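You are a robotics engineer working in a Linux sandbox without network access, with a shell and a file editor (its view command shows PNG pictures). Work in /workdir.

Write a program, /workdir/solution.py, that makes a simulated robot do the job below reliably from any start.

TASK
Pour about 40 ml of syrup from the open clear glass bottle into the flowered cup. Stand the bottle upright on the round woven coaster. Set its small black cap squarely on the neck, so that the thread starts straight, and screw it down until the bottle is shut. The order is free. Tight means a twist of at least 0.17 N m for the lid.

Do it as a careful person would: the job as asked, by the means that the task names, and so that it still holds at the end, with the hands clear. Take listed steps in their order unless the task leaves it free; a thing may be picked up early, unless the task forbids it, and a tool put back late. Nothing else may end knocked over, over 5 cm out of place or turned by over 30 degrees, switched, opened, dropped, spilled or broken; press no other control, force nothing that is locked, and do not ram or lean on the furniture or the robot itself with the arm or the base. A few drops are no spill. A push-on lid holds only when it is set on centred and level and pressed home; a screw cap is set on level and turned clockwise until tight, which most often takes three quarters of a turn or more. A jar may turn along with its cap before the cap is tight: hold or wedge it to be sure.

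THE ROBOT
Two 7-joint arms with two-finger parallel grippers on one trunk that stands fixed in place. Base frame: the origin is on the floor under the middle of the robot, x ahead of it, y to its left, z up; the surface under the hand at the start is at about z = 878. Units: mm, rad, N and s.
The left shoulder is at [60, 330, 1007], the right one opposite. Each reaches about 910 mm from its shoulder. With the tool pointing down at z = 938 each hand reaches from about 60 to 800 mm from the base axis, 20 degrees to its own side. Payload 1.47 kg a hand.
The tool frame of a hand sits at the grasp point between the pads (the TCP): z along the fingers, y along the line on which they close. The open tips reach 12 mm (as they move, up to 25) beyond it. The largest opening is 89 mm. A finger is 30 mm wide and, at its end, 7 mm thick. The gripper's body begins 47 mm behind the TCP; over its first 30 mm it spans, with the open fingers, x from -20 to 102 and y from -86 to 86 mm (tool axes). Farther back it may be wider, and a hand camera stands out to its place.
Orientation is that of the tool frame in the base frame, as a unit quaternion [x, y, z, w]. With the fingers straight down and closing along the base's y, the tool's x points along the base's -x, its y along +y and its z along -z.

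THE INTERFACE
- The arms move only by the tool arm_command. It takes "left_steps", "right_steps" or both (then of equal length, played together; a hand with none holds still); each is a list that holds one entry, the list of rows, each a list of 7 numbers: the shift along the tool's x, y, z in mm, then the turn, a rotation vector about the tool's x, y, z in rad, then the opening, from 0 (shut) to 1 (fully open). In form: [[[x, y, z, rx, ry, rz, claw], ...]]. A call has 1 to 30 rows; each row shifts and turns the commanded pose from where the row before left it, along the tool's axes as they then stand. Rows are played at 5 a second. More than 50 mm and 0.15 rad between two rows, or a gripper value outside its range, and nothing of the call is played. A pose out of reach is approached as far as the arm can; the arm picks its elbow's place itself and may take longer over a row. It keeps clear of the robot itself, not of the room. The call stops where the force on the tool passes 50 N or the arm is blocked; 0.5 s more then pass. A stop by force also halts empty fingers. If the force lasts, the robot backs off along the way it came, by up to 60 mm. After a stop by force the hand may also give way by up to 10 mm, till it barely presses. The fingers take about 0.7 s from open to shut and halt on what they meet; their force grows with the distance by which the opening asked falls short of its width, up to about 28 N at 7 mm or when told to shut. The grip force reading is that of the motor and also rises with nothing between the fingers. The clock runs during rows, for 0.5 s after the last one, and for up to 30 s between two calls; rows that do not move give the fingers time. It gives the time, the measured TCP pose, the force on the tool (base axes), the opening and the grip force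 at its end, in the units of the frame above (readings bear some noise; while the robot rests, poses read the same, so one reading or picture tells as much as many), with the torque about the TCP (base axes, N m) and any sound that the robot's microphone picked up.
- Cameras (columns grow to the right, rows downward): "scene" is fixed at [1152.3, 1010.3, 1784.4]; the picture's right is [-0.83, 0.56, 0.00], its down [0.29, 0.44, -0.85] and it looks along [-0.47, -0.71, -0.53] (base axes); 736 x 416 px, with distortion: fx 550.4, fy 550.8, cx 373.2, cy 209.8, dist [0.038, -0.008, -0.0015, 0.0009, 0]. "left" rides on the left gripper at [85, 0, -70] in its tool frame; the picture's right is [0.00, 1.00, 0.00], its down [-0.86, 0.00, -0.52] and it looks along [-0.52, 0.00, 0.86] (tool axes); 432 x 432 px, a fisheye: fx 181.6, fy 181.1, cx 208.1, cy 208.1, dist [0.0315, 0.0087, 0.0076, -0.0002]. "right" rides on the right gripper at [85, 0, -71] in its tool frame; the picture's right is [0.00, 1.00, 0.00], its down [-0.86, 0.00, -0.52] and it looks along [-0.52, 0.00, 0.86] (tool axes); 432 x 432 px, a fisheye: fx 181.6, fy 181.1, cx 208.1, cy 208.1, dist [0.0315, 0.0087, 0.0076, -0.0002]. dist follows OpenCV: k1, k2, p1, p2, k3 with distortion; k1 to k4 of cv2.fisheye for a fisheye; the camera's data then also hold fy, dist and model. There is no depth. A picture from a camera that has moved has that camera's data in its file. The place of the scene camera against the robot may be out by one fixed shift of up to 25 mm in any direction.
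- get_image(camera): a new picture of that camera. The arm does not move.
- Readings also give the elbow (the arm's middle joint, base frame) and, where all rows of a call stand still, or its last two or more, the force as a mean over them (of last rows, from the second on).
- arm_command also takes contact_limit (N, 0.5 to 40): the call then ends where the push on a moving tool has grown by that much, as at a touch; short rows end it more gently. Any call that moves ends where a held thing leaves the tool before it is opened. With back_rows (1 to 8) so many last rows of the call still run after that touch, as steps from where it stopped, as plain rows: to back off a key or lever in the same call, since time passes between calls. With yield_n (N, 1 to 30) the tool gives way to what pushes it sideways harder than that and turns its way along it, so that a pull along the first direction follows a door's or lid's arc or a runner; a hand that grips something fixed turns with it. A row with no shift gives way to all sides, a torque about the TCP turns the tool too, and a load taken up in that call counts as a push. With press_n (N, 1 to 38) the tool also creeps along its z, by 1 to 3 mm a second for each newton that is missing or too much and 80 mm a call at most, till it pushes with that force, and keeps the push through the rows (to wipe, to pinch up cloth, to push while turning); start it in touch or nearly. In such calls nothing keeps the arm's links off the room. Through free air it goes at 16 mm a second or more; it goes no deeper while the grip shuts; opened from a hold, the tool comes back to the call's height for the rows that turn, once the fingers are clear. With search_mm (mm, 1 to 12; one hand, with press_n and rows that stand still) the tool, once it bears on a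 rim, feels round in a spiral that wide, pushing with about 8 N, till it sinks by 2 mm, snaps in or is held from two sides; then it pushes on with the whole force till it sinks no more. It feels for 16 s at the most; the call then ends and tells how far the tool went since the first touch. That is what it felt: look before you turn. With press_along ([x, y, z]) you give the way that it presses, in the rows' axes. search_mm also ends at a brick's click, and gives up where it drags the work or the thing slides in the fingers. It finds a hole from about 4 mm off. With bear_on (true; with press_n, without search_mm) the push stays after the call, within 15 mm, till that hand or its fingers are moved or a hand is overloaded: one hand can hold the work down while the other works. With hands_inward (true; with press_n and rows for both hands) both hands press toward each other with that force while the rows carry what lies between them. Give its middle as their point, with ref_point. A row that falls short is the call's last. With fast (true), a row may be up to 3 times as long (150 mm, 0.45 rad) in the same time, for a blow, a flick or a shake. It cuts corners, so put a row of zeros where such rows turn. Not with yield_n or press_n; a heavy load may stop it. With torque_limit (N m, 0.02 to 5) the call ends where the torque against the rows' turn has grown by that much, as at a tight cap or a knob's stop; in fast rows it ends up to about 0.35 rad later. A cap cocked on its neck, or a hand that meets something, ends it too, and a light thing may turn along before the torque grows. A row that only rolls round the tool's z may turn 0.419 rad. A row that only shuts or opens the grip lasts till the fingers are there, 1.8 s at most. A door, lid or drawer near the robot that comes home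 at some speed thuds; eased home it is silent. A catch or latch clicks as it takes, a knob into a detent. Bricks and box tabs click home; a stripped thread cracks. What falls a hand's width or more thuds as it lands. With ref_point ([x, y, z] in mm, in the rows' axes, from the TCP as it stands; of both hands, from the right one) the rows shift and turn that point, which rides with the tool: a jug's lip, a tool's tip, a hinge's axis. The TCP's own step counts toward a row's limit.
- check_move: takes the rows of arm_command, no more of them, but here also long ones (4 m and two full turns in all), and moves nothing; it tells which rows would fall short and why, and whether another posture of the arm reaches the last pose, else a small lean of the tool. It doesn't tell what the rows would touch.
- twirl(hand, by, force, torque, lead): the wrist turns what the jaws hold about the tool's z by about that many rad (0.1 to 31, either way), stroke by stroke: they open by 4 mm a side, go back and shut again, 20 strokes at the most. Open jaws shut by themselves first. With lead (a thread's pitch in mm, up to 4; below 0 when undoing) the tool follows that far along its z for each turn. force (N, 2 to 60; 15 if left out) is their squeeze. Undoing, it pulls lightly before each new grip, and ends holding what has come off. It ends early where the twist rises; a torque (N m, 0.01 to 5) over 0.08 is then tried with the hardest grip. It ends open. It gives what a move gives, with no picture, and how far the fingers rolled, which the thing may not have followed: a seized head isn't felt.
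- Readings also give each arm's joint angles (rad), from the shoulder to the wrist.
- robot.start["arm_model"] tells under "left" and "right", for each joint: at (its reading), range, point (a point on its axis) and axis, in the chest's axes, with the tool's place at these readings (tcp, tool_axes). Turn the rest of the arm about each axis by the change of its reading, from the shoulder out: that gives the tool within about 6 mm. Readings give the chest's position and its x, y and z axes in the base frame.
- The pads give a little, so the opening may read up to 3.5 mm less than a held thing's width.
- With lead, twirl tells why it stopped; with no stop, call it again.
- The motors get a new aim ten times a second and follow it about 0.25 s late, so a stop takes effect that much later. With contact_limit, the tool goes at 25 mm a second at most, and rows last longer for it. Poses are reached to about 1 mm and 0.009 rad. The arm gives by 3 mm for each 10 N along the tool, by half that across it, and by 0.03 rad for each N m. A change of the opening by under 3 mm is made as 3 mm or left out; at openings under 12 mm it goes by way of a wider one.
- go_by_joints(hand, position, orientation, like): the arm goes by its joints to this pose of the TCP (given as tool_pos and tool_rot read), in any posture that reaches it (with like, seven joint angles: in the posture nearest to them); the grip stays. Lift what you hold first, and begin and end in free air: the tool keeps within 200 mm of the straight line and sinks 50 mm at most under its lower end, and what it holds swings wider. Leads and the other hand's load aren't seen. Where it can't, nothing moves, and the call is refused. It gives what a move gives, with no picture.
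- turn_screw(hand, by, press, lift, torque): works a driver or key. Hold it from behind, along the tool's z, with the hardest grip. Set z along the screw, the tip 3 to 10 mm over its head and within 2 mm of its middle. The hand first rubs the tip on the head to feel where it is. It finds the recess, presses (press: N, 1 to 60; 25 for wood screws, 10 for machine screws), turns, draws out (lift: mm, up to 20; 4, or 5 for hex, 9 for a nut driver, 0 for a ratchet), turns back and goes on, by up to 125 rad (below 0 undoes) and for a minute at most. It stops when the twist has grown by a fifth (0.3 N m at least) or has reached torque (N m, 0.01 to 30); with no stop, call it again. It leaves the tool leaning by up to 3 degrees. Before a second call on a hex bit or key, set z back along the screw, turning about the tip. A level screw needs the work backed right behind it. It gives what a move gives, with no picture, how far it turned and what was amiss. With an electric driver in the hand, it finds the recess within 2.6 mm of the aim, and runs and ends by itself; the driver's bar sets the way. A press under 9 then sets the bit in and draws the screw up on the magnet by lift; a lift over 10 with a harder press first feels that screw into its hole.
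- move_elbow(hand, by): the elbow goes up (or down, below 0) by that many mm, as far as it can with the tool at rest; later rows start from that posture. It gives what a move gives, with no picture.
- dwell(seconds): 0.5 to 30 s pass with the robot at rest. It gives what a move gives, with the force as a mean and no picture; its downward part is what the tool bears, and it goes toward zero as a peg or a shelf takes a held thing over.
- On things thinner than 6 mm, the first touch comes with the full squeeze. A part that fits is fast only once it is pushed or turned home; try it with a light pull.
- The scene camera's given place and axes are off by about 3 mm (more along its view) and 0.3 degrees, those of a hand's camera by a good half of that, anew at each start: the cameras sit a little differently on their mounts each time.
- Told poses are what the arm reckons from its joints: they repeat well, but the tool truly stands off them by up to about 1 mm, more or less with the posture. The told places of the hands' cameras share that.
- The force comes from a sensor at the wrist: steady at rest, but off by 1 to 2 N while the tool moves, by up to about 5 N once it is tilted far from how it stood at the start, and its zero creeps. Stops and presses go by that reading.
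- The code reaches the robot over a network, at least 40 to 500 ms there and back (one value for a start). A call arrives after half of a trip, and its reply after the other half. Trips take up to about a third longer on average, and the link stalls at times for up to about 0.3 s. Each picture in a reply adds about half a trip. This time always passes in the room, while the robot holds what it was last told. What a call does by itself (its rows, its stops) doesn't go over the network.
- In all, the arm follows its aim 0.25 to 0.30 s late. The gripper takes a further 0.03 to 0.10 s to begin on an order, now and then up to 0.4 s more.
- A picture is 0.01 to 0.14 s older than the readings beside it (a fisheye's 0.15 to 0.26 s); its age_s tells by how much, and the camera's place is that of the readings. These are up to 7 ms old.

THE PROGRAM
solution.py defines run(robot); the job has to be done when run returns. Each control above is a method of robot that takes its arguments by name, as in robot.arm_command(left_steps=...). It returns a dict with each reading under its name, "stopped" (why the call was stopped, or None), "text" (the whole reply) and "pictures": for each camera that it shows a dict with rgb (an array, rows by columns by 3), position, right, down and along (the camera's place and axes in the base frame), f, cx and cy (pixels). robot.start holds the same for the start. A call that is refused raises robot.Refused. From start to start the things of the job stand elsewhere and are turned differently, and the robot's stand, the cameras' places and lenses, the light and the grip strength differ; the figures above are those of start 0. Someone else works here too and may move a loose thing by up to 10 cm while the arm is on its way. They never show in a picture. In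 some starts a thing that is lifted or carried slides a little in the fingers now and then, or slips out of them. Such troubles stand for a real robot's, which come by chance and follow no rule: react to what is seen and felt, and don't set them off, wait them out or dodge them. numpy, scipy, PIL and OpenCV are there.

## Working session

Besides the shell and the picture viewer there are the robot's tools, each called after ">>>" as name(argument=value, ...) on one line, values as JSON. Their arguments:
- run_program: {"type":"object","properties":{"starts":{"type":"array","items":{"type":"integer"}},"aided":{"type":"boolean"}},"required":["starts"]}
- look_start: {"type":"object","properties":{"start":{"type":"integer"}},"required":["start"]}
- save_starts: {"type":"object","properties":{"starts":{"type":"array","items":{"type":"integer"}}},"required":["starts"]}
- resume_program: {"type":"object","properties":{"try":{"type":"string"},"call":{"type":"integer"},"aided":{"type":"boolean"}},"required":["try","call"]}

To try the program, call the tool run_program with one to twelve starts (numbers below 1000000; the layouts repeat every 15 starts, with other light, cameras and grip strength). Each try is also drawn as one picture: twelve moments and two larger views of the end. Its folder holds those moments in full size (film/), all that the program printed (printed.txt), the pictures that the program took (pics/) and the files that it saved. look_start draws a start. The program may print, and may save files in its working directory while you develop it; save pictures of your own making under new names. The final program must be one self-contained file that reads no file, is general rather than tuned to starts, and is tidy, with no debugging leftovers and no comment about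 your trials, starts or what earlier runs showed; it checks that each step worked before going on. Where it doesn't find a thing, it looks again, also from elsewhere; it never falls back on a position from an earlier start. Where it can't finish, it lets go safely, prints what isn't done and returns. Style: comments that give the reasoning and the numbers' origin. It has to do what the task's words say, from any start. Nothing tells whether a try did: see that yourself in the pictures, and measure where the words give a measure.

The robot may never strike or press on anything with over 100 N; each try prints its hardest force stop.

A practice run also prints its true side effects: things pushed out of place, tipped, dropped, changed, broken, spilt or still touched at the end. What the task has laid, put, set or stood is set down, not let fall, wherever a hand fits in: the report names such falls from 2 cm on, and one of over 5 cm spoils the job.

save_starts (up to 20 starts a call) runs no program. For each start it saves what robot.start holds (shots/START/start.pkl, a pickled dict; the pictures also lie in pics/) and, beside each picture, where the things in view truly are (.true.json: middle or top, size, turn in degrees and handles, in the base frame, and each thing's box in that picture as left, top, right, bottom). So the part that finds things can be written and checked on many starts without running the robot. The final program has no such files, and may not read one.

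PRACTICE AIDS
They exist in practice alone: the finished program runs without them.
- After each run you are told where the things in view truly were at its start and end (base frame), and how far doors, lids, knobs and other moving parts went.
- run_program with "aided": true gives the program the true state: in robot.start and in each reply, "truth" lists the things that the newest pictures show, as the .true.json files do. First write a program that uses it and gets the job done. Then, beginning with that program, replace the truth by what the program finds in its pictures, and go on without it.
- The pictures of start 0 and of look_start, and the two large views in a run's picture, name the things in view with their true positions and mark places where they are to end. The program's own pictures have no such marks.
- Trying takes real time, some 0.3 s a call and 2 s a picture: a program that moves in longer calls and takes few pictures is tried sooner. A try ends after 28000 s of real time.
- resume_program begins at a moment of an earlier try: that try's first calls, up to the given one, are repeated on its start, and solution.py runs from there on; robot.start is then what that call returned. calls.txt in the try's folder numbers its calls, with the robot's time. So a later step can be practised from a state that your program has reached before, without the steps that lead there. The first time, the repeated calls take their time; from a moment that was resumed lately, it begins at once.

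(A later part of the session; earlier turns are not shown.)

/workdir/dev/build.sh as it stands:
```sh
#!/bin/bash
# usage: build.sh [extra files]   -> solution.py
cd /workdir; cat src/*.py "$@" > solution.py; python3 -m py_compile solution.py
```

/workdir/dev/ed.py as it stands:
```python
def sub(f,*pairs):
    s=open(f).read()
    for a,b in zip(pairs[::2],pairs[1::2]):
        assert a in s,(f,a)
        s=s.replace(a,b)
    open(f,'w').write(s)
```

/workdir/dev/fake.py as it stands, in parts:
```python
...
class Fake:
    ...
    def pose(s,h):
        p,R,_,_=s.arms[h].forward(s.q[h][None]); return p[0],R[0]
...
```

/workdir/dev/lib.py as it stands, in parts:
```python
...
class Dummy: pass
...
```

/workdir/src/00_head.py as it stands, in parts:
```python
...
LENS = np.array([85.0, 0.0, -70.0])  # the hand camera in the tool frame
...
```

```bash
cd /workdir && cat src/45_level.py src/50_ways.py
```

```text
def syrup_edge(view, arc, direction, shifts):
    """How far along `direction` an arc must shift to lie on the syrup's edge.

    Glare or the label spoil only a part of the arc, and no part counts for more than
    the others. The middle of the peak places the edge to a fraction of a pixel."""
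    inside, outside = (view.sample(side).mean(axis=2) for side in sides(view, arc + shifts[:, None, None] * direction, 0))
    steps = np.nan_to_num(outside - inside)
    fit = graded(steps, 1.5 * max(steps.mean(axis=1).max(), 1))
    best = fit.argmax()
    weights = np.maximum(fit - 0.7 * fit[best], 1e-9) * (np.abs(shifts - shifts[best]) < 3)
    return np.average(shifts, weights=weights)


def near_arc(view, foot, yaw):
    """The part of the syrup's oval that faces the camera, from the bottle's axis."""
    axes = np.diag([SYRUP_A, SYRUP_B, 1.0]) @ turn(-yaw * UP)
    return spokes(azimuth_of(np.linalg.solve(axes.T, view.lens - foot)) + np.linspace(-0.9, 0.9, 37)) @ axes


def read_level(view, foot, yaw):
    """The ml in a standing bottle that is seen end on and from above.

    The syrup's near bottom edge tells how far away it is, its far top edge how deep."""
    arc, floor, ahead = near_arc(view, foot, yaw), foot + SYRUP_FLOOR * UP, heading(azimuth_of(foot - view.lens))
    farther = syrup_edge(view, floor + arc, ahead, np.arange(-8, 8, 0.2))
    return ML_PER_MM * syrup_edge(view, floor + farther * ahead - arc, UP, np.arange(4, 60, 0.2))


def read_sag(view):
    """How far the upright bottle has slid down in the hand whose camera this is."""
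    p, R = view.tool_pose
    floor = p + R @ HELD_FOOT + SYRUP_FLOOR * UP
    arc = near_arc(view, floor, azimuth_of(R @ HELD_AXES[:, 0]))
    return syrup_edge(view, floor + arc, -UP, np.arange(-12, CARRY_H + 8, 0.25))


# ========================================================== ways with the bottle

# Where the bottle is to be brought, and the poses that must be possible from there.
Goal = namedtuple("Goal", "foot azimuth then cost side", defaults=(0,))


def held(foot, azimuth, height):
    """The hand with the upright bottle `height` over the table."""
    return (*side_grip(at(foot, TABLE + height), azimuth), LOADED)


def before(foot, azimuth, back, higher):
    """A pose short of the grip, pitched more so that the camera sees the syrup against the table."""
    p, R = side_grip(foot, azimuth)
    return p - back * R[:, 2] + higher * UP, tool_axes(azimuth, rad(45)), CLOSE if back < 150 else FREE


# (back, higher) for looking at the bottle. FAR clears one that was moved by 10 cm. From
# the others the syrup is seen at over 25 degrees, where it mirrors no window.
FAR, NEAR, GAUGING = (200, 0), (60, 35), ((60, 62), (60, 48), (60, 35))


def approach(foot, azimuth):
    """From high up to the grip."""
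    p, R, _ = before(foot, azimuth, *FAR)
    return [(at(p, SAFE_Z), R, FREE), (p, R, FREE), before(foot, azimuth, *NEAR), (*side_grip(foot, azimuth), CLOSE)]


def retreat(foot, azimuth):
    p, R = side_grip(foot, azimuth)
    back = p - BACK_OFF * R[:, 2]
    return [(p, R, LOADED), (back, R, CLOSE), (back + 120 * UP, R, CLOSE)]


def carries(shoulder, foot, azimuth, to_foot, to_azimuth):
    """Ways (poses, cost) for the upright bottle: low and straight, round the cup, or over it.

    They end 15 mm higher, so that a bottle that has slid down still clears the coaster."""
    slant = (wrap(azimuth - azimuth_of(foot - shoulder)) + wrap(to_azimuth - azimuth_of(to_foot - shoulder))) / 2
    across = heading(azimuth_of(to_foot - foot) + np.pi / 2)
    for height, detour, cost in ((CARRY_H, 0, 0.0), (CARRY_H, 130, 0.6), (CARRY_H, -130, 0.6),
                                 (65, 0, 2.0),  # the camera passes over the cup
                                 (110, 0, 4.0)):  # the bottle does too
        middle = (foot + to_foot) / 2 + detour * across
        yield [held(foot, azimuth, height), held(middle, azimuth_of(middle - shoulder) + slant, height),
               held(to_foot, to_azimuth, height + 15)], cost + apart(foot, to_foot) / 1000


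def pour_pose(cup, azimuth, side, tilt):
    """The bottle rolled sideways by `tilt` degrees toward the cup.

    It begins beside the cup and low, where the table catches it if it slides. Then the
    gripper (86 mm wide each way) climbs past the handle, and the lip comes over the
    cup's middle, as the slow stream falls plumb, and down to 27 mm over the rim."""
    toward = heading(azimuth + side * np.pi / 2)
    R = turn(np.cross(UP, toward) * rad(tilt)) @ tool_axes(azimuth, GRIP_PITCH)
    lip = R @ (HELD_FOOT + HELD_AXES @ [0, side * NECK_R, BOTTLE_H])
    aside = np.interp(tilt, (0, 60, 85), (POUR_OFFSET, POUR_OFFSET, lip @ toward))
    height = np.interp(tilt, (0, 40, DRY_TILT, 85, 93), (GRIP_H + CARRY_H, GRIP_H + CARRY_H, 150, 150, 122))
    place = cup - aside * toward - GRIP_SHORT * heading(azimuth)
    return at(place, TABLE + max(height, CUP_H + 27 - lip[2])), R, LOADED


def pour_path(cup, goal, start, end):
    return [pour_pose(cup, goal.azimuth, goal.side, tilt)
            for tilt in np.linspace(start, end, 2 + int(abs(end - start) // 15))]


def pulse_tilts(left, amount):
    """The tilt in each row of a pulse that pours about `amount` of the `left` ml.

    The tilt follows the falling level, which keeps the stream even, so the number of
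    rows sets the amount. The way out is twice as quick as the way in."""
    rows = int(np.clip(round(amount / ML_PER_ROW), 1, 10))
    running = np.interp(left - ML_PER_ROW * np.arange(rows), *BRINK) + PAST_BRINK
    return [*np.arange(running[0], DRY_TILT, -2.5)[:0:-1], *running, *np.arange(running[-1] - 5, DRY_TILT, -5), DRY_TILT]


def cap_grip(azimuth, pitch):
    """Tool axes for gripping the cap, and the middle of its rim as seen from the TCP.

    The cap's axis passes 7 mm behind the ends of the fingers, whose lowest corner
    (they are 30 mm wide) stays TIP_GAP over the table."""
    R = tool_axes(azimuth, pitch)
    return R, (TIP - 7) * R[:, 2] - (TIP_GAP + 7 * np.sin(pitch) + 15 * abs(np.cos(pitch))) * UP
```

```bash
cd /workdir && cat src/60_job.py
```

```text
# ======================================================================= the job

class Job:
    def __init__(self, robot):
        self.body = Body(robot)
        self.places = self.body.places
        self.table = None
        self.yaw = 0.0  # of the standing bottle's long axis
        self.view = None  # the latest picture
        self.holder = None  # the hand that is shut on the bottle
        self.full = None  # ml in the bottle at first
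        self.cap_in_hand = None  # the middle of its rim from the TCP, while the right hand has it
        self.bad_spots = []
        self.ready_for_cap = False

    # ---- looking

    def survey(self, names):
        """Look over the whole table, from ever new places, until the named things are found."""
        body, views, best = self.body, [], {}
        hands = [hand for hand in HANDS if hand != self.holder]
        for name in names:
            self.places.pop(name, None)
        for x, y, azimuth in ((520, 170, -40), (400, 200, 10), (640, 300, -90), (520, 60, -10)):
            for hand in hands:
                side = SIDE[hand]
                if y < 150 and OTHER[hand] in hands:
                    body.park(OTHER[hand])
                try:
                    body.go_to_one_of(hand, [(np.array([x, side * y, SAFE_Z + 30]),
                                              tool_axes(side * rad(azimuth + more), rad(pitch)), abs(more) / 20)
                                             for more in (0, -20, 20) for pitch in (80, 65)])
                except Setback:
                    continue
                views.append(body.picture(hand))
            self.table = self.table or find_table(views)
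            if not (self.table and views):
                continue
            self.places["tray"] = self.table.tray
            for name in names:
                guess, surplus = search(views, self.table, name, self.places)
                if surplus > best.get(name, -TRUST):
                    self.places[name], best[name] = guess[:3], surplus
            views = []
            if all(best.get(name, -1) > 0 for name in names):
                break
        if len(best) < len(names):  # a doubtful find will do, as each thing is looked at again
            raise Setback("cannot find the " + " and the ".join(name for name in names if name not in best))

    def observe(self, hand, name):
        """Take a picture, and note where `name` stands and what else has been moved. Tells whether it shows."""
        self.view, seen = self.body.picture(hand), False
        for thing in LOOKS:
            place = self.places.get(thing)
            if thing == name or place is not None and thing != "bottle" and apart(self.view.lens, place) < 400:
                expected = guesses_at(place, [self.yaw, self.yaw + np.pi], (20, 35))
                guess, surplus = search([self.view], self.table, thing, self.places, expected)
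                if surplus > 0 and thing == name:
                    self.places[name], seen = guess[:3], True
                    self.yaw = guess[3] if name == "bottle" else self.yaw
                # In passing, a place is good to some 8 mm across the line of sight.
                elif surplus > 0 and self.view.shows(place) and apart(place, guess) > 10 / self.view.steepness(place):
                    print(f"The {thing} has been moved.")
                    self.places[thing] = guess[:3]
        return seen

    def look(self, hand, name, aside=0.0):
        """See a thing from close by, where it is now: from several sides, and searching if need be."""
        for attempt, more in enumerate((0, 50, -50, 0, 50, -50)):
            if attempt == 3 or name not in self.places:
                self.survey([name])
            place = self.places[name]
            self.body.take_vantage(hand, name, aside + more)
            if self.observe(hand, name) and apart(place, self.places[name]) < 60:  # else again, with it in the middle
                return self.view
        raise Setback(f"cannot get a good look at the {name}")

    def inspect_bottle(self):
        """Its place and the way its oval is turned, from two sides."""
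        hand = "left" if self.places["bottle"][1] > 0 else "right"
        self.body.park(OTHER[hand])
        views = [self.look(hand, "bottle", 45)]
        first = self.places["bottle"]
        views.append(self.look(hand, "bottle", -15))
        guess = fit_bottle(views if apart(first, self.places["bottle"]) < 15 else views[1:], self.places["bottle"])
        self.places["bottle"], self.yaw = guess[:3], guess[3]

    def is_bare(self, spot, radius):
        """Whether there is nothing but table within `radius` of a spot."""
        sizes = {"cup": HANDLE_REACH, "cap": CAP_R, "coaster": COASTER_R}
        return self.table.margin(spot) > radius and all(
            apart(spot, self.places[name]) > radius + sizes[name] for name in sizes if name in self.places)

    def free_spots(self, step):
        """Places on the table with room for the bottle and the fingers round it."""
        return [spot for spot in grid((340, 820), (-480, 480), step, TABLE).reshape(-1, 3) if self.is_bare(spot, 55)]

    # ---- taking, carrying and setting down the bottle

    def close_in(self, hand, azimuth, stage):
        """Go to a pose before the bottle and take its place afresh from there."""
        body, expected = self.body, self.places["bottle"]
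        body.move(hand, [before(expected, azimuth, *stage)], 30.0)
        if not self.observe(hand, "bottle") or apart(expected, self.places["bottle"]) > 20:
            body.move(hand, [before(expected, azimuth, *FAR)], 30.0)
            raise Setback("the bottle is not where it was")

    def shut_on_bottle(self, hand, azimuth, widest):
        self.body.move(hand, [side_grip(self.places["bottle"], azimuth)], 20.0)
        self.holder = hand
        if not 2 * BOTTLE_B - 6 < self.body.grip(hand, 0) < widest:
            self.release()
            raise Setback("the fingers did not shut well on the bottle")

    def grasp(self, hand, azimuth, widest):
        for stage in (FAR, NEAR):
            self.close_in(hand, azimuth, stage)
        self.shut_on_bottle(hand, azimuth, widest)

    def regrip(self, stages=(NEAR,)):
        """Let the standing bottle settle and grip it anew, which undoes any sag in the fingers.

        Gives the level as read at each stage on the way."""
        body, hand, levels = self.body, self.holder, []
        azimuth, width = body.azimuth(hand), body.width(hand)
        self.holder, self.yaw = None, azimuth
        body.grip(hand, FULL_OPENING)
        body.move(hand, [before(self.places["bottle"], azimuth, *NEAR)], 30.0)
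        for stage in stages:
            self.close_in(hand, azimuth, stage)
            levels.append(read_level(self.view, self.places["bottle"], self.yaw))
        self.shut_on_bottle(hand, azimuth, max(width + 8, BROADSIDE))
        return levels

    def foot(self):
        """The place on the table under the upright bottle in the hand."""
        p, R = self.body.pose(self.holder)
        return at(p + R @ HELD_FOOT, TABLE)

    def lift(self):
        """Raise the gripped bottle and see that it has come along; if it slid, grip it anew."""
        body, hand = self.body, self.holder
        for _ in range(10):
            body.carrier = hand
            del self.places["bottle"]
            self.carry([held(self.foot(), body.azimuth(hand), CARRY_H)])
            sag = read_sag(body.picture(hand))
            if sag < MAX_SAG:
                return
            print(f"The bottle slid {sag:.0f} mm in the fingers.")
            self.set_down()
            self.regrip()
        raise Setback("the bottle keeps sliding")

    def carry(self, poses):
        if not self.body.carrier:
            self.lift()
        self.body.move(self.holder, poses, 10.0, 0.06)  # 50 mm/s: no sloshing, and a slip does not topple it

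    def set_down(self):
        """Lower the bottle until what is under it takes the weight."""
        body, hand = self.body, self.holder
        if not body.lower(hand, body.pose(hand)[0][2] - GRIP_H - TABLE + 10, 4.0, 2.5):
            raise Setback("the bottle did not touch down")
        self.places["bottle"], body.carrier = self.foot(), None

    def release(self):
        """Open the hand and draw it back along the fingers."""
        body, hand = self.body, self.holder
        self.places.setdefault("bottle", self.foot())
        self.holder = body.carrier = None
        body.grip(hand, FULL_OPENING)
        body.shift(hand, -BACK_OFF * body.pose(hand)[1][:, 2])

    def put_aside(self):
        """Stand the bottle on the nearest free spot and let go of it."""
        body, hand = self.body, self.holder
        if body.carrier:
            foot, azimuth = self.foot(), body.azimuth(hand)
            routes = [Route(way + retreat(spot, azimuth), cost + apart(foot, spot) / 100, way)
                      for spot in sorted(self.free_spots(40), key=lambda spot: apart(foot, spot))[:20]
                      for way, cost in carries(body.arms[hand].shoulder, foot, azimuth, spot, azimuth)]
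            self.carry(body.begin(body.plans(hand, routes, False)).about)
            self.set_down()
        self.release()

    def onward(self, foot, azimuth, goals):
        """The left hand's routes from a grip on the bottle to the goals and beyond."""
        return [Route(way + goal.then, cost + goal.cost, (way, goal)) for goal in goals for way, cost
                in carries(self.body.arms["left"].shoulder, foot, azimuth, goal.foot, goal.azimuth)]

    def taking_routes(self, foot, azimuth, goals, cost, about):
        return [Route(approach(foot, azimuth) + route.poses, route.cost + cost, about)
                for route in self.onward(foot, azimuth, goals)]

    def restage(self, goals):
        """Plans for either hand to stand the bottle, turned, where the left hand can take it well.

        For this short way the fingers may also shut askew on the oval."""
        body, foot, plans = self.body, self.places["bottle"], []
        shoulder = body.arms["left"].shoulder
        stages = [(spot, azimuth_of(spot - shoulder) - rad(slant)) for spot in self.free_spots(55)
                  if 420 < apart(spot, shoulder) < 820 for slant in (-20, 5, 30, 55)]
        routes = [Route(approach(*stage), apart(foot, stage[0]) / 400, stage) for stage in stages]
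        routes = [route for stage in body.shortlist("left", routes, 50, ignore=["bottle"])
                  for route in self.taking_routes(*stage, goals[:3], apart(foot, stage[0]) / 400, stage)]
        stages = body.shortlist("left", routes, 24, ignore=["bottle"])
        for hand in HANDS:
            grips = [(self.yaw + askew, 3 * abs(np.sin(askew))) for askew in rad(np.arange(0, 360, 15))]
            routes = [Route(approach(foot, grip[0]) + [held(foot, grip[0], CARRY_H)], grip[1], grip) for grip in grips]
            routes = [Route(approach(foot, azimuth) + way + retreat(spot, end), grip_cost + cost + rank / 10,
                            (hand, azimuth, spot, end))
                      for azimuth, grip_cost in body.shortlist(hand, routes, 4)
                      for rank, (spot, yaw) in enumerate(stages)
                      for end in azimuth + yaw - self.yaw + np.array([0, np.pi])
                      for way, cost in carries(body.arms[hand].shoulder, foot, azimuth, spot, end)]
            plans += body.plans(hand, routes, True)
        return plans

    def take_bottle(self, make_goals):
        """Get the bottle into the left hand, along its long axis, in a posture fit for the goals."""
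        body = self.body
        for restaged in range(3):
            self.inspect_bottle()
            for hand in HANDS:
                body.park(hand)
            goals = make_goals()
            routes = [route for end, askew in product((0, 180), (0, 10, -10))
                      for route in self.taking_routes(self.places["bottle"], self.yaw + rad(end + askew), goals,
                                                      abs(askew) / 10, self.yaw + rad(end + askew))]
            direct = body.plans("left", routes, True)
            detours = [] if direct and direct[0].cost < 7 + 3 * restaged else self.restage(goals)
            if not detours:
                return self.grasp("left", body.begin(direct).about, BROADSIDE)
            hand, azimuth, spot, end = body.begin(detours).about
            self.grasp(hand, azimuth, 2 * BOTTLE_A + 4)
            routes = [Route(way + retreat(spot, end), cost, way)
                      for way, cost in carries(body.arms[hand].shoulder, self.foot(), azimuth, spot, end)]
            self.carry(body.begin(body.plans(hand, routes, False)).about)
            self.set_down()
            self.release()
        raise Setback("no good grip on the bottle")

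    def bring_bottle(self, make_goals):
        """Carry the bottle in the left hand to one of the goals, and give that goal."""
        body = self.body
        for _ in range(3):
            if self.holder != "left":
                self.take_bottle(make_goals)
            body.park("right")
            try:
                route = body.begin(body.plans("left", self.onward(self.foot(), body.azimuth("left"), make_goals()), False))
            except Setback:  # not from this posture: take it anew
                self.put_aside()
                continue
            way, goal = route.about
            self.carry(way)
            return goal
        raise Setback("no clear way for the bottle")

    def best_goals(self, goals):
        routes = [Route([held(goal.foot, goal.azimuth, CARRY_H)] + goal.then, goal.cost, goal) for goal in goals]
        return self.body.shortlist("left", routes, 12, ignore=["bottle"])

    # ---- pouring

    def pouring_goals(self):
        """Spots beside the cup where the bottle can stand, with bare table behind it to read the level against.

        Those that hide the cup from the right hand are second best."""
        cup, goals = self.places["cup"], []
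        to_watcher = heading(azimuth_of(self.body.arms["right"].shoulder - cup))
        for azimuth, side in product(rad(np.arange(-180, 180, 10)), (1, -1)):
            foot = cup - POUR_OFFSET * heading(azimuth + side * np.pi / 2)
            if self.is_bare(foot, 50) and all(apart(foot, bad) > 40 for bad in self.bad_spots):
                spoilt = sum(not self.is_bare(foot + heading(azimuth) * ahead, 25) for ahead in (70, 100, 130, 160))
                goal = Goal(foot, azimuth, [], 3.5 * spoilt + 1.5 * ((foot - cup) @ to_watcher > 100), side)
                goal.then.extend([held(foot, azimuth, 0), before(foot, azimuth, *GAUGING[0])]
                                 + approach(foot, azimuth)[2:] + pour_path(cup, goal, 0, 105))
                goals.append(goal)
        return self.best_goals(goals)

    def gauge(self):
        """The ml in the standing bottle: the middle one of three readings, if another bears it out."""
        low, level, high = sorted(self.regrip(GAUGING))
        if min(level - low, high - level) > 3:
            self.bad_spots.append(self.places["bottle"])
            raise Setback("the level cannot be read here")
        return level

    def roll_upright(self, cup, goal):
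        """Roll the bottle back; if its foot touches the table it has slid, so go higher."""
        body = self.body
        for higher in np.arange(0, 120, 12.0):
            tilt = np.degrees(np.arccos(min((body.pose("left")[1] @ HELD_AXES)[2, 2], 1)))
            path = [(p + higher * UP, R) for p, R, _ in pour_path(cup, goal, tilt, 0)]
            if higher:
                body.play("left", body.rows("left", path[:1], 6.0, 0.08))
            if not body.play("left", body.rows("left", path[1:], 5.0, 0.08), contact_limit=10):
                return

    def pulse(self, goal, tilts):
        """Tip the bottle over the cup, through the tilts, and stand it on the table again."""
        body, cup = self.body, self.places["cup"]
        self.lift()
        try:
            body.move("left", pour_path(cup, goal, 0, DRY_TILT), 10.0, 0.08)
            missing = not self.observe("right", "cup") and self.view.shows(cup)
            if missing or apart(cup, self.places["cup"]) > 20:
                raise Setback("the cup is not under the lip")
            cup = self.places["cup"]
            # In and out go in one call, so that the network has no say in how long it runs.
            body.move("left", [pour_pose(cup, goal.azimuth, goal.side, tilt) for tilt in tilts], 30.0, 0.1)
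        finally:
            self.roll_upright(cup, goal)
        self.set_down()

    def pour(self):
        """Pour in short pulses and read the level after each, so as to creep up on the amount."""
        self.look("right", "cup")
        goal = self.bring_bottle(self.pouring_goals)
        planned = self.places["cup"]
        self.set_down()
        self.body.take_vantage("right", "cup", others_way=goal.then)
        for _ in range(8):
            left = self.gauge()
            if apart(planned, self.places["cup"]) > 20:
                raise Setback("the cup is no longer beside the bottle")
            self.full = self.full or left
            missing = AMOUNT - (self.full - left)
            print(f"{self.full - left:.1f} ml poured, {left:.1f} ml left.")
            if missing < 2.5:
                return
            # A pulse may give half as much again as reckoned, so large ones aim short.
            self.pulse(goal, pulse_tilts(left, min(missing, 3 + missing * 2 / 3)))
        raise Setback("the syrup does not run")

    # ---- capping

    def capping_goals(self):
        """Spots that the right hand reaches from above, with the left arm clear of the cap."""
        left, right = (self.body.arms[hand].shoulder for hand in HANDS)
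        cap, goals = self.places["cap"], []
        for spot, slant in product(self.free_spots(35), rad((10, -20, -45, -70))):
            azimuth = azimuth_of(spot - left) + slant
            clear = min(apart(spot - heading(azimuth) * back, cap) for back in range(0, 400, 40))
            if 290 < apart(spot, right) < 490 and clear > 125 and all(apart(spot, bad) > 50 for bad in self.bad_spots):
                cost = max(190 - clear, 0) / 25 + max(apart(spot, right) - 440, 0) / 30 + apart(spot, cap) / 400
                goals.append(Goal(spot, azimuth, [held(spot, azimuth, 0)] + approach(spot, azimuth)[2:], cost))
        return self.best_goals(goals)

    def cap_routes(self):
        """From over the cap down to it, and with it onto the neck; pitched where it lies too far out."""
        cap, mouth = self.places["cap"], self.places["bottle"] + BOTTLE_H * UP
        shoulder = self.body.arms["right"].shoulder
        routes = []
        for pitch, azimuth, swivel in product((90, 75, 60), rad(np.arange(0, 360, 30)), rad((0, 45, -45))):
            (R, rim), (R2, rim2) = cap_grip(azimuth, rad(pitch)), cap_grip(azimuth + swivel, rad(pitch))
            p, p2 = cap - rim, mouth - rim2
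            # High up the arm reaches less far, so it draws in as it rises.
            inward = -heading(azimuth_of(p - shoulder)) * max(apart(p, shoulder) - 470, 0)
            there = [(at(p + inward * 1.5, SAFE_Z), R, FREE), (p + 75 * UP, R, FREE), (p, R, FREE)]
            onward = [(p + 60 * UP, R, FREE), (at(p + inward, p2[2] + HOVER), R, FREE), (p2 + HOVER * UP, R2, CLOSE)]
            routes.append(Route(there + onward + [(p2 - OVERLAP * UP, R2, CLOSE)],
                                (90 - pitch) / 10 + abs(swivel), (R, rim, onward)))
        return routes

    def pick_cap(self):
        """Take the cap from above and bring it over the neck."""
        body = self.body
        self.look("right", "cap")
        plans = body.plans("right", self.cap_routes(), True, ignore=["cap"])
        if not plans:
            self.bad_spots.append(self.places["bottle"])
            self.ready_for_cap = False
            raise Setback("the cap cannot be reached with the bottle here")
        R, rim, onward = body.begin(plans).about
        body.grip("right", 62)
        expected = self.places["cap"]
        body.move("right", [(expected - rim + 75 * UP, R)])
        if not self.observe("right", "cap") or apart(expected, self.places["cap"]) > 15:
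            raise Setback("the cap is not where it was")
        p = self.places["cap"] - rim
        body.move("right", [(p + 28 * UP, R)], 20.0)
        # The tips feel for the table; a touch much sooner is on the cap itself.
        touched = body.lower("right", 40, 3.0, 3.0)
        if not touched or body.pose("right")[0][2] > p[2] + 5:
            body.shift("right", 60 * UP)
            raise Setback("the fingers did not go down round the cap")
        body.move("right", [(at(p, body.pose("right")[0][2] + TIP_GAP), R)])
        if abs(body.grip("right", 0) - 2 * CAP_R) > 4:
            body.grip("right", 62)
            body.shift("right", 60 * UP)
            raise Setback("the fingers did not shut on the cap")
        self.cap_in_hand = R.T @ rim
        del self.places["cap"]
        body.move("right", onward[:1], 20.0)
        # The fingers have centred the cap, so where it now shows sideways is the camera's error.
        view = body.picture("right", whole=True)
        p, R = view.tool_pose
        self.cap_in_hand[1] = (locate_held_cap(view, p + R @ self.cap_in_hand) - p) @ R[:, 1]
        body.move("right", onward[1:], 25.0, 0.1)

    def seat_cap(self):
        """Set the cap over the neck and let go. Gives the middle of the bottle's mouth.

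        The camera sees the collar where it saw the cap, so its own error cancels. The
        cap may have slid in the fingers, so its height is felt: first off centre, where
        it must meet the lip."""
        body = self.body
        mouth = locate_neck(body.picture("right", whole=True), self.places["bottle"]) + BOTTLE_H * UP
        R = body.pose("right")[1]
        over = mouth - R @ self.cap_in_hand
        body.move("right", [(over + 20 * UP + 9 * R[:, 1], R)], 10.0)
        if not body.lower("right", 32, 3.0):
            body.move("right", [(over + HOVER * UP, R)], 10.0)
            raise Setback("the cap did not meet the lip")
        lip = body.pose("right")[0][2]
        body.move("right", [(over + 9 * R[:, 1] + (lip + 5 - over[2]) * UP, R), (at(over, lip + 5), R)], 4.0, within=1.0)

        def sunk():
            return lip - body.pose("right")[0][2] > OVERLAP / 2

        body.lower("right", OVERLAP + 13, 7.0)
        if not sunk():  # there is hardly more than 1 mm of play: feel for the way in
            body.play("right", body.still("right", 8), press_n=7, search_mm=5, press_along=(R.T @ -UP).tolist())
        if not sunk():
            body.move("right", [(at(over, lip + HOVER), R)], 10.0)
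            raise Setback("the cap did not go over the neck")
        mouth = at(body.pose("right")[0] + R @ self.cap_in_hand, mouth[2])
        self.cap_in_hand = None
        body.grip("right", 56)
        return mouth

    def screw_cap(self, mouth):
        body = self.body
        R = tool_axes(body.azimuth("right"), np.pi / 2)
        body.move("right", [(mouth + 8 * UP, R)], 10.0, within=1.2)  # the pads then cover the cap but not the collar
        rolled = 0.0
        for _ in range(3):
            reply = body.call("twirl", hand="right", by=6.0, force=15, torque=TIGHT, lead=PITCH)
            rolled += reply["fingers rolled"]
            if "torque" in (reply["stopped"] or ""):
                break
        else:
            raise GiveUp("the cap does not get tight")
        body.grip("right", 70)
        body.shift("right", 50 * UP)
        body.grip("right", FULL_OPENING)

    def cap(self):
        if self.cap_in_hand is None:
            self.look("right", "cap")
            if not self.ready_for_cap:
                self.bring_bottle(self.capping_goals)
                self.set_down()
                self.regrip()
                self.ready_for_cap = True
            self.pick_cap()
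        self.screw_cap(self.seat_cap())

    # ---- the coaster

    def coaster_goals(self):
        coaster = self.places["coaster"]
        return self.best_goals([Goal(coaster, azimuth, retreat(coaster + COASTER_H * UP, azimuth), 0.0)
                                for azimuth in rad(np.arange(-180, 180, 15))])

    def stand_on_coaster(self):
        self.look("right", "coaster")
        goal = self.bring_bottle(self.coaster_goals)
        if not self.observe("left", "coaster") or apart(goal.foot, self.places["coaster"]) > 12:
            self.put_aside()
            raise Setback("the coaster is not under the bottle")
        self.set_down()
        self.places["bottle"] = self.places["bottle"] + COASTER_H * UP
        self.yaw = self.body.azimuth("left")
        self.release()
        if not self.observe("left", "bottle") or apart(self.places["bottle"], self.places["coaster"]) > 15:
            raise Setback("the bottle is not on the coaster")

    # ---- when something goes wrong

    def recover(self):
        """Bring what is known in line with what the hands really hold."""
        body = self.body
        if self.holder and body.width(self.holder) < 2 * BOTTLE_B - 6:  # it has slid to its shoulder, or out
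            if body.carrier and body.width(self.holder) > NECK_R:
                self.set_down()
            self.release()
        if self.holder == "right":
            self.put_aside()
        if self.cap_in_hand is not None and body.width("right") < 2 * CAP_R - 6:
            self.cap_in_hand = None
        if self.cap_in_hand is None:
            body.grip("right", FULL_OPENING)

    def attempt(self, step):
        for _ in range(6):
            try:
                self.recover()
                return step()
            except Setback as setback:
                print(f"Setback: {setback}.")
        raise GiveUp("too many setbacks")


def run(robot):
    job = Job(robot)
    job.attempt(lambda: job.survey(list(LOOKS)))
    for step in (job.pour, job.cap, job.stand_on_coaster):
        job.attempt(step)
    for hand in HANDS:
        job.body.park(hand)
```

```bash
cd /workdir && cat dev/fake.py dev/f2.sh dev/logger.py dev/lib.py dev/resume.py dev/ed.py dev/data.py; dev/build.sh; ls shots | head -30
```

```text
exec(open('/workdir/dev/lib.py').read())
CAPS={2:(630,-200),5:(530,-100),11:(630,-300),14:(580,-150)}
class Refused(Exception): pass
class Fake:
    Refused=Refused
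    def __init__(s,i,seed=0):
        st,V,T=shot(i); s.table=find_table(V); s.start=st; b=body_of(st); s.arms=b.arms
        s.q={h:b.joints(h) for h in HANDS}; s.w={h:89. for h in HANDS}; s.t=0; s.pics=0; s.calls=0
        s.P={n:at(t['centre'],TABLE) for n,t in T.items()}; s.yaw=rad(T['bottle']['yaw'])
        if 'cap' not in s.P: s.P['cap']=at(CAPS[i%15],TABLE)
        rng=np.random.default_rng(seed*100+i); s.moved=None
        if seed:
            for _ in range(200):
                n=rng.choice(list(s.P)); p=s.P[n]+heading(rng.uniform(0,7))*rng.uniform(50,100)
                if s.table.margin(p)>45 and all(apart(p,s.P[m])>100 for m in s.P if m!=n) and min(apart(p,a.shoulder) for a in s.arms.values())<{'cap':640}.get(n,875):
                    s.P[n]=p; s.moved=n; break
            s.yaw+=rng.uniform(-1.5,1.5)
        s.hold=None; s.grasps=0; s.hascap=False
    def pose(s,h):
        p,R,_,_=s.arms[h].forward(s.q[h][None]); return p[0],R[0]
    def reply(s,**k):
        s.calls+=1; d=dict(stopped=None,text='',time=s.t)
        for h in HANDS:
            p,R=s.pose(h); d[h+'_tool_pos']=p; d[h+'_tool_rot']=Rotation.from_matrix(R).as_quat(); d[h+'_joint angles']=s.q[h]; d[h+'_grip_width']=s.w[h]
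        d.update(k); return d
    def follow(s,h,rows):
        p,R=s.pose(h); q=s.q[h][None]; ok=True
        for r in rows:
            p1=p+R@r[:3]; R1=R@turn(r[3:6])
            for pp,RR in in_steps((p,R),[(p1,R1)],30,0.12):
                q,re=s.arms[h].solve(pp,RR,q,10,0.02); ok&=bool(re[0])
            p,R=p1,R1
        return q[0],ok
    def check_move(s,**k):
        h='left' if 'left_steps' in k else 'right'
        return dict(text='ok' if s.follow(h,k[h+'_steps'][0])[1] else 'would fall short')
    def arm_command(s,contact_limit=None,press_n=None,**k):
        h='left' if 'left_steps' in k else 'right'; rows=k[h+'_steps'][0]; s.t+=len(rows)*.2+.5; stop=None
        p,R=s.pose(h)
        if contact_limit and contact_limit<9:
            z=TABLE+GRIP_H if s.hold and s.hold[0]==h else (TABLE+23+(R[2,0]**2>.01)*3 if p[2]<1000 else TABLE+183+26-16*(contact_limit>5))
            rows=[[*(R.T@(UP*(z-p[2]))),0,0,0,rows[0][6]]]; stop='touch'
        if press_n: rows=[[*(R.T@(UP*-26)),0,0,0,rows[0][6]]]
        s.q[h],ok=s.follow(h,rows); p,R=s.pose(h); claw=rows[-1][6]*89
        if s.hold and s.hold[0]==h:
            s.P['bottle']=at(p+R@HELD_FOOT,TABLE); s.yaw=azimuth_of(R[:,1])+s.hold[1]
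            if claw>0: s.hold=None; s.w[h]=claw
        elif claw==0 and s.w[h]>36:
            if apart(p+R@HELD_FOOT,s.P['bottle'])<10 and p[2]<1000:
                s.hold=(h,s.yaw-azimuth_of(R[:,1])); s.w[h]=2*np.hypot(37.5*np.cos(s.hold[1]),26*np.sin(s.hold[1])); s.grasps+=1; s.ws=getattr(s,'ws',[])+[(h[0],int(s.w[h]))]
            else: s.w[h]=35.3; s.cappitch=int(round(np.degrees(np.arcsin(min(1,-R[2,2])))))
        elif claw>0: s.w[h]=claw
        return s.reply(stopped=stop)
    def go_by_joints(s,hand,position,orientation,like):
        q,ok=s.arms[hand].solve(np.array(position),Rotation.from_quat(orientation).as_matrix(),np.array([like]),20,0.02)
        if not ok[0]: raise Refused()
        s.q[hand]=q[0]; s.t+=6; return s.reply()
    def dwell(s,seconds): s.t+=seconds; return s.reply()
    def twirl(s,**k): s.t+=35; return s.reply(stopped='torque',**{'fingers rolled':4.5})
def picture(b,hand):
    v=Dummy(); p,R=b.pose(hand); v.lens=p+R@LENS; F.pics+=1; F.t+=1; return v
Body.picture=picture
find_table_real=find_table
import traceback
_init=Setback.__init__
def _i(self,msg):
    st=[f.name for f in traceback.extract_stack() if f.filename.startswith('src/')][2:]
    _init(self,'>'.join(st[:4])+':'+msg[:25]); TR.append('>'.join(st[:4]))
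Setback.__init__=_i; TR=[]
def run_one(i,seed):
    global F,find_table,find_things,fit_bottle,read_level,read_sag,locate_neck,print
    find_table=find_table_real; F=Fake(i,seed); find_table=lambda v:F.table
    find_things=lambda v,t,near:{n:F.P[n].copy() for n in near}
    fit_bottle=lambda v,t,near,y:(F.P['bottle'].copy(),F.yaw)
    lv=iter([110,90,70,70,70,70,70,70]); read_level=lambda *a:next(lv)
    read_sag=lambda v:0.; locate_neck=lambda v,p:F.P['bottle'].copy()
    msgs=[]; import builtins; print=lambda *a:msgs.append(' '.join(map(str,a))); t=time.time()
    try: run(F)
    except (GiveUp,Setback) as e: msgs.append('GIVEUP '+str(e))
    print=builtins.print
    print(i,seed,F.moved,'cpu %.0f sim %.0f pics %d'%(time.time()-t,F.t,F.pics),getattr(F,'ws',0),getattr(F,'cappitch',0),list(dict.fromkeys(TR)),'GIVEUP' if msgs and 'GIVEUP' in msgs[-1] else '',flush=True); TR.clear()
if __name__=='__main__':
    for seed in eval(sys.argv[2]):
        for i in eval(sys.argv[1]): run_one(i,seed)
#!/bin/bash
cd /workdir; export OMP_NUM_THREADS=1 OPENBLAS_NUM_THREADS=1
timeout 560 python3 dev/fake.py "$1" "$3" > /tmp/a.txt 2>&1 &
timeout 560 python3 dev/fake.py "$2" "$3" > /tmp/b.txt 2>&1; wait; cat /tmp/a.txt /tmp/b.txt | sed 's/Setback: //g' | cut -c1-260

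import pickle, traceback, sys, os
np.set_printoptions(precision=2, suppress=True, linewidth=200)
NAMES={'syrup bottle':'bottle','floral cup':'cup','woven coaster':'coaster','lid':'cap'}
class Logged:
    def __init__(s, robot): s._r=robot; s.start=robot.start; s.Refused=robot.Refused; s.log=[]; s.truth={}; s.job=None; s.last=None; s._note(robot.start)
    def _note(s,r):
        for t in r.get('truth',[]):
            if t['name'] in NAMES and t['centre'][0]<990: s.truth[NAMES[t['name']]]={**t,'centre':list(np.array(t['centre'])-19.5*heading(rad(t['yaw'])))} if t['name']=='floral cup' else t
    def __getattr__(s,name):
        def f(**kw):
            st='>'.join(x.name for x in traceback.extract_stack() if x.name not in ('f','call','attempt','run','<module>','<lambda>') and 'solution' in x.filename)
            r=getattr(s._r,name)(**kw); b=s.job and s.job.body
            s.log.append((name,(st,b and b.carrier,b and {k:v.copy() for k,v in b.places.items()}),kw,dict(r))); s._note(r)
            if (r.get('stopped') and 'contact_limit' not in kw) or name=='twirl' or 'search_mm' in kw or 'short' in r['text'][:300]:
                print(' ',len(s.log),r.get('time'),st,name,r.get('stopped'),{k:v for k,v in r.items() if not k.startswith(('left','right','chest','stopped')) and k not in('text','truth','pictures','stopped','time')}, r['text'][:200] if name=='check_move' else '')
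            return r
        return f
    def save(s): pickle.dump((dict(s.start),s.log),open('log.pkl','wb'))
_job_init=Job.__init__
def _ji(self,robot): _job_init(self,robot); robot.job=self
Job.__init__=_ji
_run=run
def run(robot):
    global ROBOT
    ROBOT=robot=Logged(robot)
    try: _run(robot)
    except Exception: traceback.print_exc(file=sys.stdout)
    finally:
        robot.save(); print('calls',len(robot.log),'time',robot.job.body.now['time'])
import pickle,sys,time,glob,json,os
os.chdir('/workdir')
for f in sorted(glob.glob('src/*.py')): exec(compile(open(f).read(),f,'exec'))
np.set_printoptions(precision=2, suppress=True, linewidth=200)
NAMES={'syrup bottle':'bottle','floral cup':'cup','woven coaster':'coaster','lid':'cap'}
class Dummy: pass
def body_of(s):
    r=Dummy(); r.start=s; return Body(r)
def view_of(b,pic,h): return View(pic,b.pose(h),b.width(h),b.balls(OTHER[h]))
def axis_of(t): return {**t,'centre':list(np.array(t['centre'])-19.5*heading(rad(t['yaw'])))} if t['name']=='floral cup' else t
def truth_of(l): return {NAMES[t['name']]:axis_of(t) for t in l if t['name'] in NAMES and t['centre'][0]<990}
def shot(i):
    s=pickle.load(open(f'shots/{i}/start.pkl','rb')); b=body_of(s); T={}
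    for f in glob.glob(f'shots/{i}/pics/*.true.json'):
        t=json.load(open(f)); T.update(truth_of(t if isinstance(t,list) else t['things']))
    return s,[view_of(b,s['pictures'][h],h) for h in HANDS],T
def show(ims,cols,name='s'):
    ims=[np.nan_to_num(np.asarray(i,np.float32),nan=0).clip(0,255).astype(np.uint8) for i in ims]
    ims=[np.dstack([i]*3) if i.ndim==2 else i for i in ims]
    H=max(i.shape[0] for i in ims)+2; W=max(i.shape[1] for i in ims)+2
    o=np.full(((len(ims)+cols-1)//cols*H,cols*W,3),60,np.uint8)
    for k,i in enumerate(ims): o[k//cols*H:k//cols*H+i.shape[0],k%cols*W:k%cols*W+i.shape[1]]=i
    cv2.imwrite(f'pics/{name}.png',o[:,:,::-1])
def label(im,text):
    im=np.ascontiguousarray(np.nan_to_num(im).clip(0,255).astype(np.uint8))
    if im.ndim==2: im=np.dstack([im]*3)
    cv2.putText(im,str(text),(2,11),0,0.4,(0,255,0),1); return im
def views_of(run):
    "[(tag, hand, view, truth, readings)] of a logged run"
    s,log=pickle.load(open(f'{run}/log.pkl','rb')); b=body_of(s); out=[]; T=truth_of(s.get('truth',[]))
    for n,tag,kw,r in log:
        if 'left_tool_pos' in r: b.now=r
        if n=='get_image' and kw['camera']!='scene':
            T={**T,**truth_of(r.get('truth',[]))}; b.carrier=tag[1] if isinstance(tag,tuple) else None
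            out.append((tag,kw['camera'],view_of(b,r['pictures'][kw['camera']],kw['camera']),T,b.now))
    return out
def pix(view,P):
    P=np.asarray(P,float); local=(P-view.lens)@view.axes.T; off=np.linalg.norm(local[...,:2],axis=-1)+1e-9
    return view.middle+view.focal*local[...,:2]*(view.image_radius(np.arctan2(off,local[...,2]))/off)[...,None]
def crop(view,target,half,n=200,masked=False):
    "upright pinhole crop round a 3-D point, `half` mm each way"
    d=target-view.lens; d=d/np.linalg.norm(d); r=np.cross(d,UP); r/=np.linalg.norm(r); u=np.cross(r,d)
    a=np.linspace(-half,half,n); P=target+a[None,:,None]*r-a[:,None,None]*u
    def to(Q):
        q=np.asarray(Q,float)-view.lens; q=q*((target-view.lens)@d/(q@d))[...,None]+view.lens-target
        return np.stack([(q@r+half),(half-q@u)],-1)/(2*half)*(n-1)
    return view.sample(P,masked),to
def dots(im,to,Q,col=(0,255,0)):
    for x,y in to(np.reshape(Q,(-1,3))):
        if 0<=x<im.shape[1]-1 and 0<=y<im.shape[0]-1: im[int(round(y)),int(round(x))]=col
    return im
def stack(tag): return tag[0] if isinstance(tag,tuple) else tag
COLS=[(255,80,80),(80,255,80),(100,140,255),(255,255,80),(255,80,255),(80,255,255),(255,255,255),(255,160,60)]
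def plot(curves,w=520,h=340,title=''):
    im=np.zeros((h,w,3),np.uint8); X=np.concatenate([np.asarray(c[0],float) for c in curves]); Y=np.concatenate([np.asarray(c[1],float) for c in curves])
    x0,x1,y0,y1=np.nanmin(X),np.nanmax(X),np.nanmin(Y),np.nanmax(Y)
    for k in range(9):
        x=30+k*(w-40)//8; cv2.line(im,(x,0),(x,h-14),(50,50,50)); cv2.putText(im,f'{x0+(x1-x0)*k/8:.3g}',(x-12,h-2),0,0.35,(200,200,200))
    for k in range(5):
        y=h-20-k*(h-30)//4; cv2.line(im,(30,y),(w,y),(50,50,50)); cv2.putText(im,f'{y0+(y1-y0)*k/4:.3g}',(0,y),0,0.35,(200,200,200))
    for k,(x,y,*m) in enumerate(curves):
        p=np.column_stack([30+(np.asarray(x)-x0)/(x1-x0)*(w-40),h-20-(np.asarray(y)-y0)/(y1-y0+1e-9)*(h-30)]); p=p[np.isfinite(p).all(1)].astype(np.int32)
        if m:
            for q in p: cv2.circle(im,tuple(map(int,q)),2,COLS[k%8],-1)
        else: cv2.polylines(im,[p],False,COLS[k%8])
    cv2.putText(im,title,(40,12),0,0.45,(255,255,255)); return im
def load(pattern='*'):
    "yields (run, table, [(stack, hand, view, truth, time, tag)])"
    for f in sorted(glob.glob(f'/tmp/views/{pattern}.pkl')):
        L=[]
        for s,h,d,*rest in pickle.load(open(f,'rb')):
            v=View.__new__(View); v.__dict__.update(d); v.raw=v.raw.astype(np.float32); v.rgb=np.where(d['mask'][...,None],np.float32(np.nan),v.raw); L.append((s,h,v,*rest))
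        if len(L)>=2: yield os.path.basename(f)[:-4],find_table([x[2] for x in L[:2]]),L
"resume.py RUN CALL script.py [extras]: solution.py that goes on from a call of a logged run; script defines go(job)"
exec(open('/workdir/dev/lib.py').read())
run_,call,script=sys.argv[1:4]
s,log=pickle.load(open(f'{run_}/log.pkl','rb')); tag=log[int(call)][1]
table=find_table([v[2] for v in views_of(run_)[:2]])
src=''.join(open(f).read() for f in sorted(glob.glob('src/*.py')))
src+=f'''
def run(robot):
    robot.start={{**robot.start,'arm_model':{s['arm_model']!r}}}
    job=Job(robot); job.table=Table(*{[float(x) for x in table]!r}); job.places.update({{k:np.array(v) for k,v in { {k:v.tolist() for k,v in tag[2].items()}!r}.items()}})
    b=job.body; b.carrier={tag[1]!r}
    for h in HANDS:
        shut=b.now[h+'_finger_force']>10; b.claw[h]=0.0 if shut else min(b.width(h)/88,1.0)
        if shut and b.width(h)>42: job.holder=h
    go(job)
'''
for f in ['dev/logger.py',*sys.argv[4:],script]: src+=open(f).read()
open('solution.py','w').write(src); print(tag[0],tag[1:],table)
def sub(f,*pairs):
    s=open(f).read()
    for a,b in zip(pairs[::2],pairs[1::2]):
        assert a in s,(f,a)
        s=s.replace(a,b)
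    open(f,'w').write(s)
"data.py: caches the views of all logged runs as /tmp/views/RUN.pkl"
exec(open('/workdir/dev/lib.py').read())
os.makedirs('/tmp/views',exist_ok=True)
for run in sorted(glob.glob('runs/0*')):
    n=os.path.basename(run); out=f'/tmp/views/{n}.pkl'
    if n<'008' or n[:3] in('011','012','013','014','015','016') or os.path.exists(out) or not os.path.exists(run+'/log.pkl'): continue
    try: V=views_of(run)
    except Exception as e: print(n,e); continue
    L=[]
    for tag,h,v,T,now in V:
        d=dict(v.__dict__); d['mask']=np.isnan(d.pop('rgb')[...,0]); d['raw']=d['raw'].astype(np.uint8); L.append((stack(tag).replace('>_call','').replace('>picture',''),h,d,T,now['time'],tag))
    pickle.dump(L,open(out,'wb')); print(n,len(L))
0
1
10
11
12
13
14
15
16
17
18
19
2
3
4
5
6
7
8
9
```

```bash
cd /workdir && python3 - <<'E'
exec(open('dev/ed.py').read())
sub('dev/fake.py',
"""def picture(b,hand):
    v=Dummy(); p,R=b.pose(hand); v.lens=p+R@LENS; F.pics+=1; F.t+=1; return v""",
"""def picture(b,hand,whole=False):
    v=Dummy(); p,R=v.tool_pose=b.pose(hand); v.lens=p+R@LENS; v.shows=lambda p:True; v.steepness=lambda p:.5; F.pics+=1; F.t+=1; return v""",
"""    global F,find_table,find_things,fit_bottle,read_level,read_sag,locate_neck,print""",
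"""    global F,find_table,search,fit_bottle,read_level,read_sag,locate_neck,locate_held_cap,print""",
"""    find_things=lambda v,t,near:{n:F.P[n].copy() for n in near}
    fit_bottle=lambda v,t,near,y:(F.P['bottle'].copy(),F.yaw)
    lv=iter([110,90,70,70,70,70,70,70]); read_level=lambda *a:next(lv)""",
"""    search=lambda v,t,n,k,e=None:(np.array([*F.P[n],F.yaw,30.]),.2)
    fit_bottle=lambda v,p:np.array([*F.P['bottle'],F.yaw,30.]); locate_held_cap=lambda v,r:r
    lv=iter([110]*3+[90]*3+[70]*90); read_level=lambda *a:next(lv)""")
E
dev/f2.sh 'range(0,15,2)' 'range(1,15,2)' '[0]'
```

```text
0 0 None cpu 31 sim 360 pics 42 [('l', 52), ('l', 52), ('l', 52), ('l', 52), ('l', 52), ('l', 52), ('l', 52)] 90 ['cap>bring_bottle>begin', 'cap>bring_bottle>put_aside>release'] 
2 0 None cpu 26 sim 303 pics 37 [('r', 53), ('l', 52), ('l', 52), ('l', 52), ('l', 52), ('l', 52)] 90 [] 
4 0 None cpu 29 sim 322 pics 37 [('l', 73), ('l', 52), ('l', 52), ('l', 52), ('l', 52), ('l', 52)] 90 [] 
6 0 None cpu 13 sim 257 pics 32 [('l', 52), ('l', 52), ('l', 52), ('l', 52), ('l', 52)] 90 [] 
8 0 None cpu 50 sim 411 pics 48 [('r', 64), ('l', 52), ('l', 52), ('l', 52), ('l', 64), ('l', 52), ('l', 52), ('l', 52)] 90 ['pour>gauge>regrip>move'] 
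10 0 None cpu 28 sim 303 pics 37 [('r', 52), ('l', 52), ('l', 52), ('l', 52), ('l', 52), ('l', 52)] 90 [] 
12 0 None cpu 26 sim 317 pics 37 [('r', 53), ('l', 52), ('l', 52), ('l', 52), ('l', 52), ('l', 52)] 90 [] 
14 0 None cpu 29 sim 306 pics 37 [('r', 53), ('l', 52), ('l', 52), ('l', 52), ('l', 52), ('l', 52)] 90 [] 
1 0 None cpu 14 sim 258 pics 32 [('l', 52), ('l', 52), ('l', 52), ('l', 52), ('l', 52)] 90 [] 
3 0 None cpu 29 sim 305 pics 37 [('r', 52), ('l', 52), ('l', 52), ('l', 52), ('l', 52), ('l', 52)] 90 [] 
5 0 None cpu 29 sim 313 pics 37 [('r', 58), ('l', 52), ('l', 52), ('l', 52), ('l', 52), ('l', 52)] 75 [] 
7 0 None cpu 32 sim 306 pics 38 [('r', 52), ('l', 52), ('l', 52), ('l', 52), ('l', 52), ('l', 52)] 90 ['pour>bring_bottle>take_bottle>carry'] 
9 0 None cpu 28 sim 319 pics 37 [('r', 64), ('l', 52), ('l', 52), ('l', 52), ('l', 52), ('l', 52)] 90 [] 
11 0 None cpu 12 sim 280 pics 32 [('l', 52), ('l', 52), ('l', 52), ('l', 52), ('l', 52)] 90 [] 
13 0 None cpu 12 sim 258 pics 32 [('l', 52), ('l', 52), ('l', 52), ('l', 52), ('l', 52)] 90 [] 
```

```bash
cd /workdir && dev/build.sh dev/logger.py
```

```text
(no output)
```

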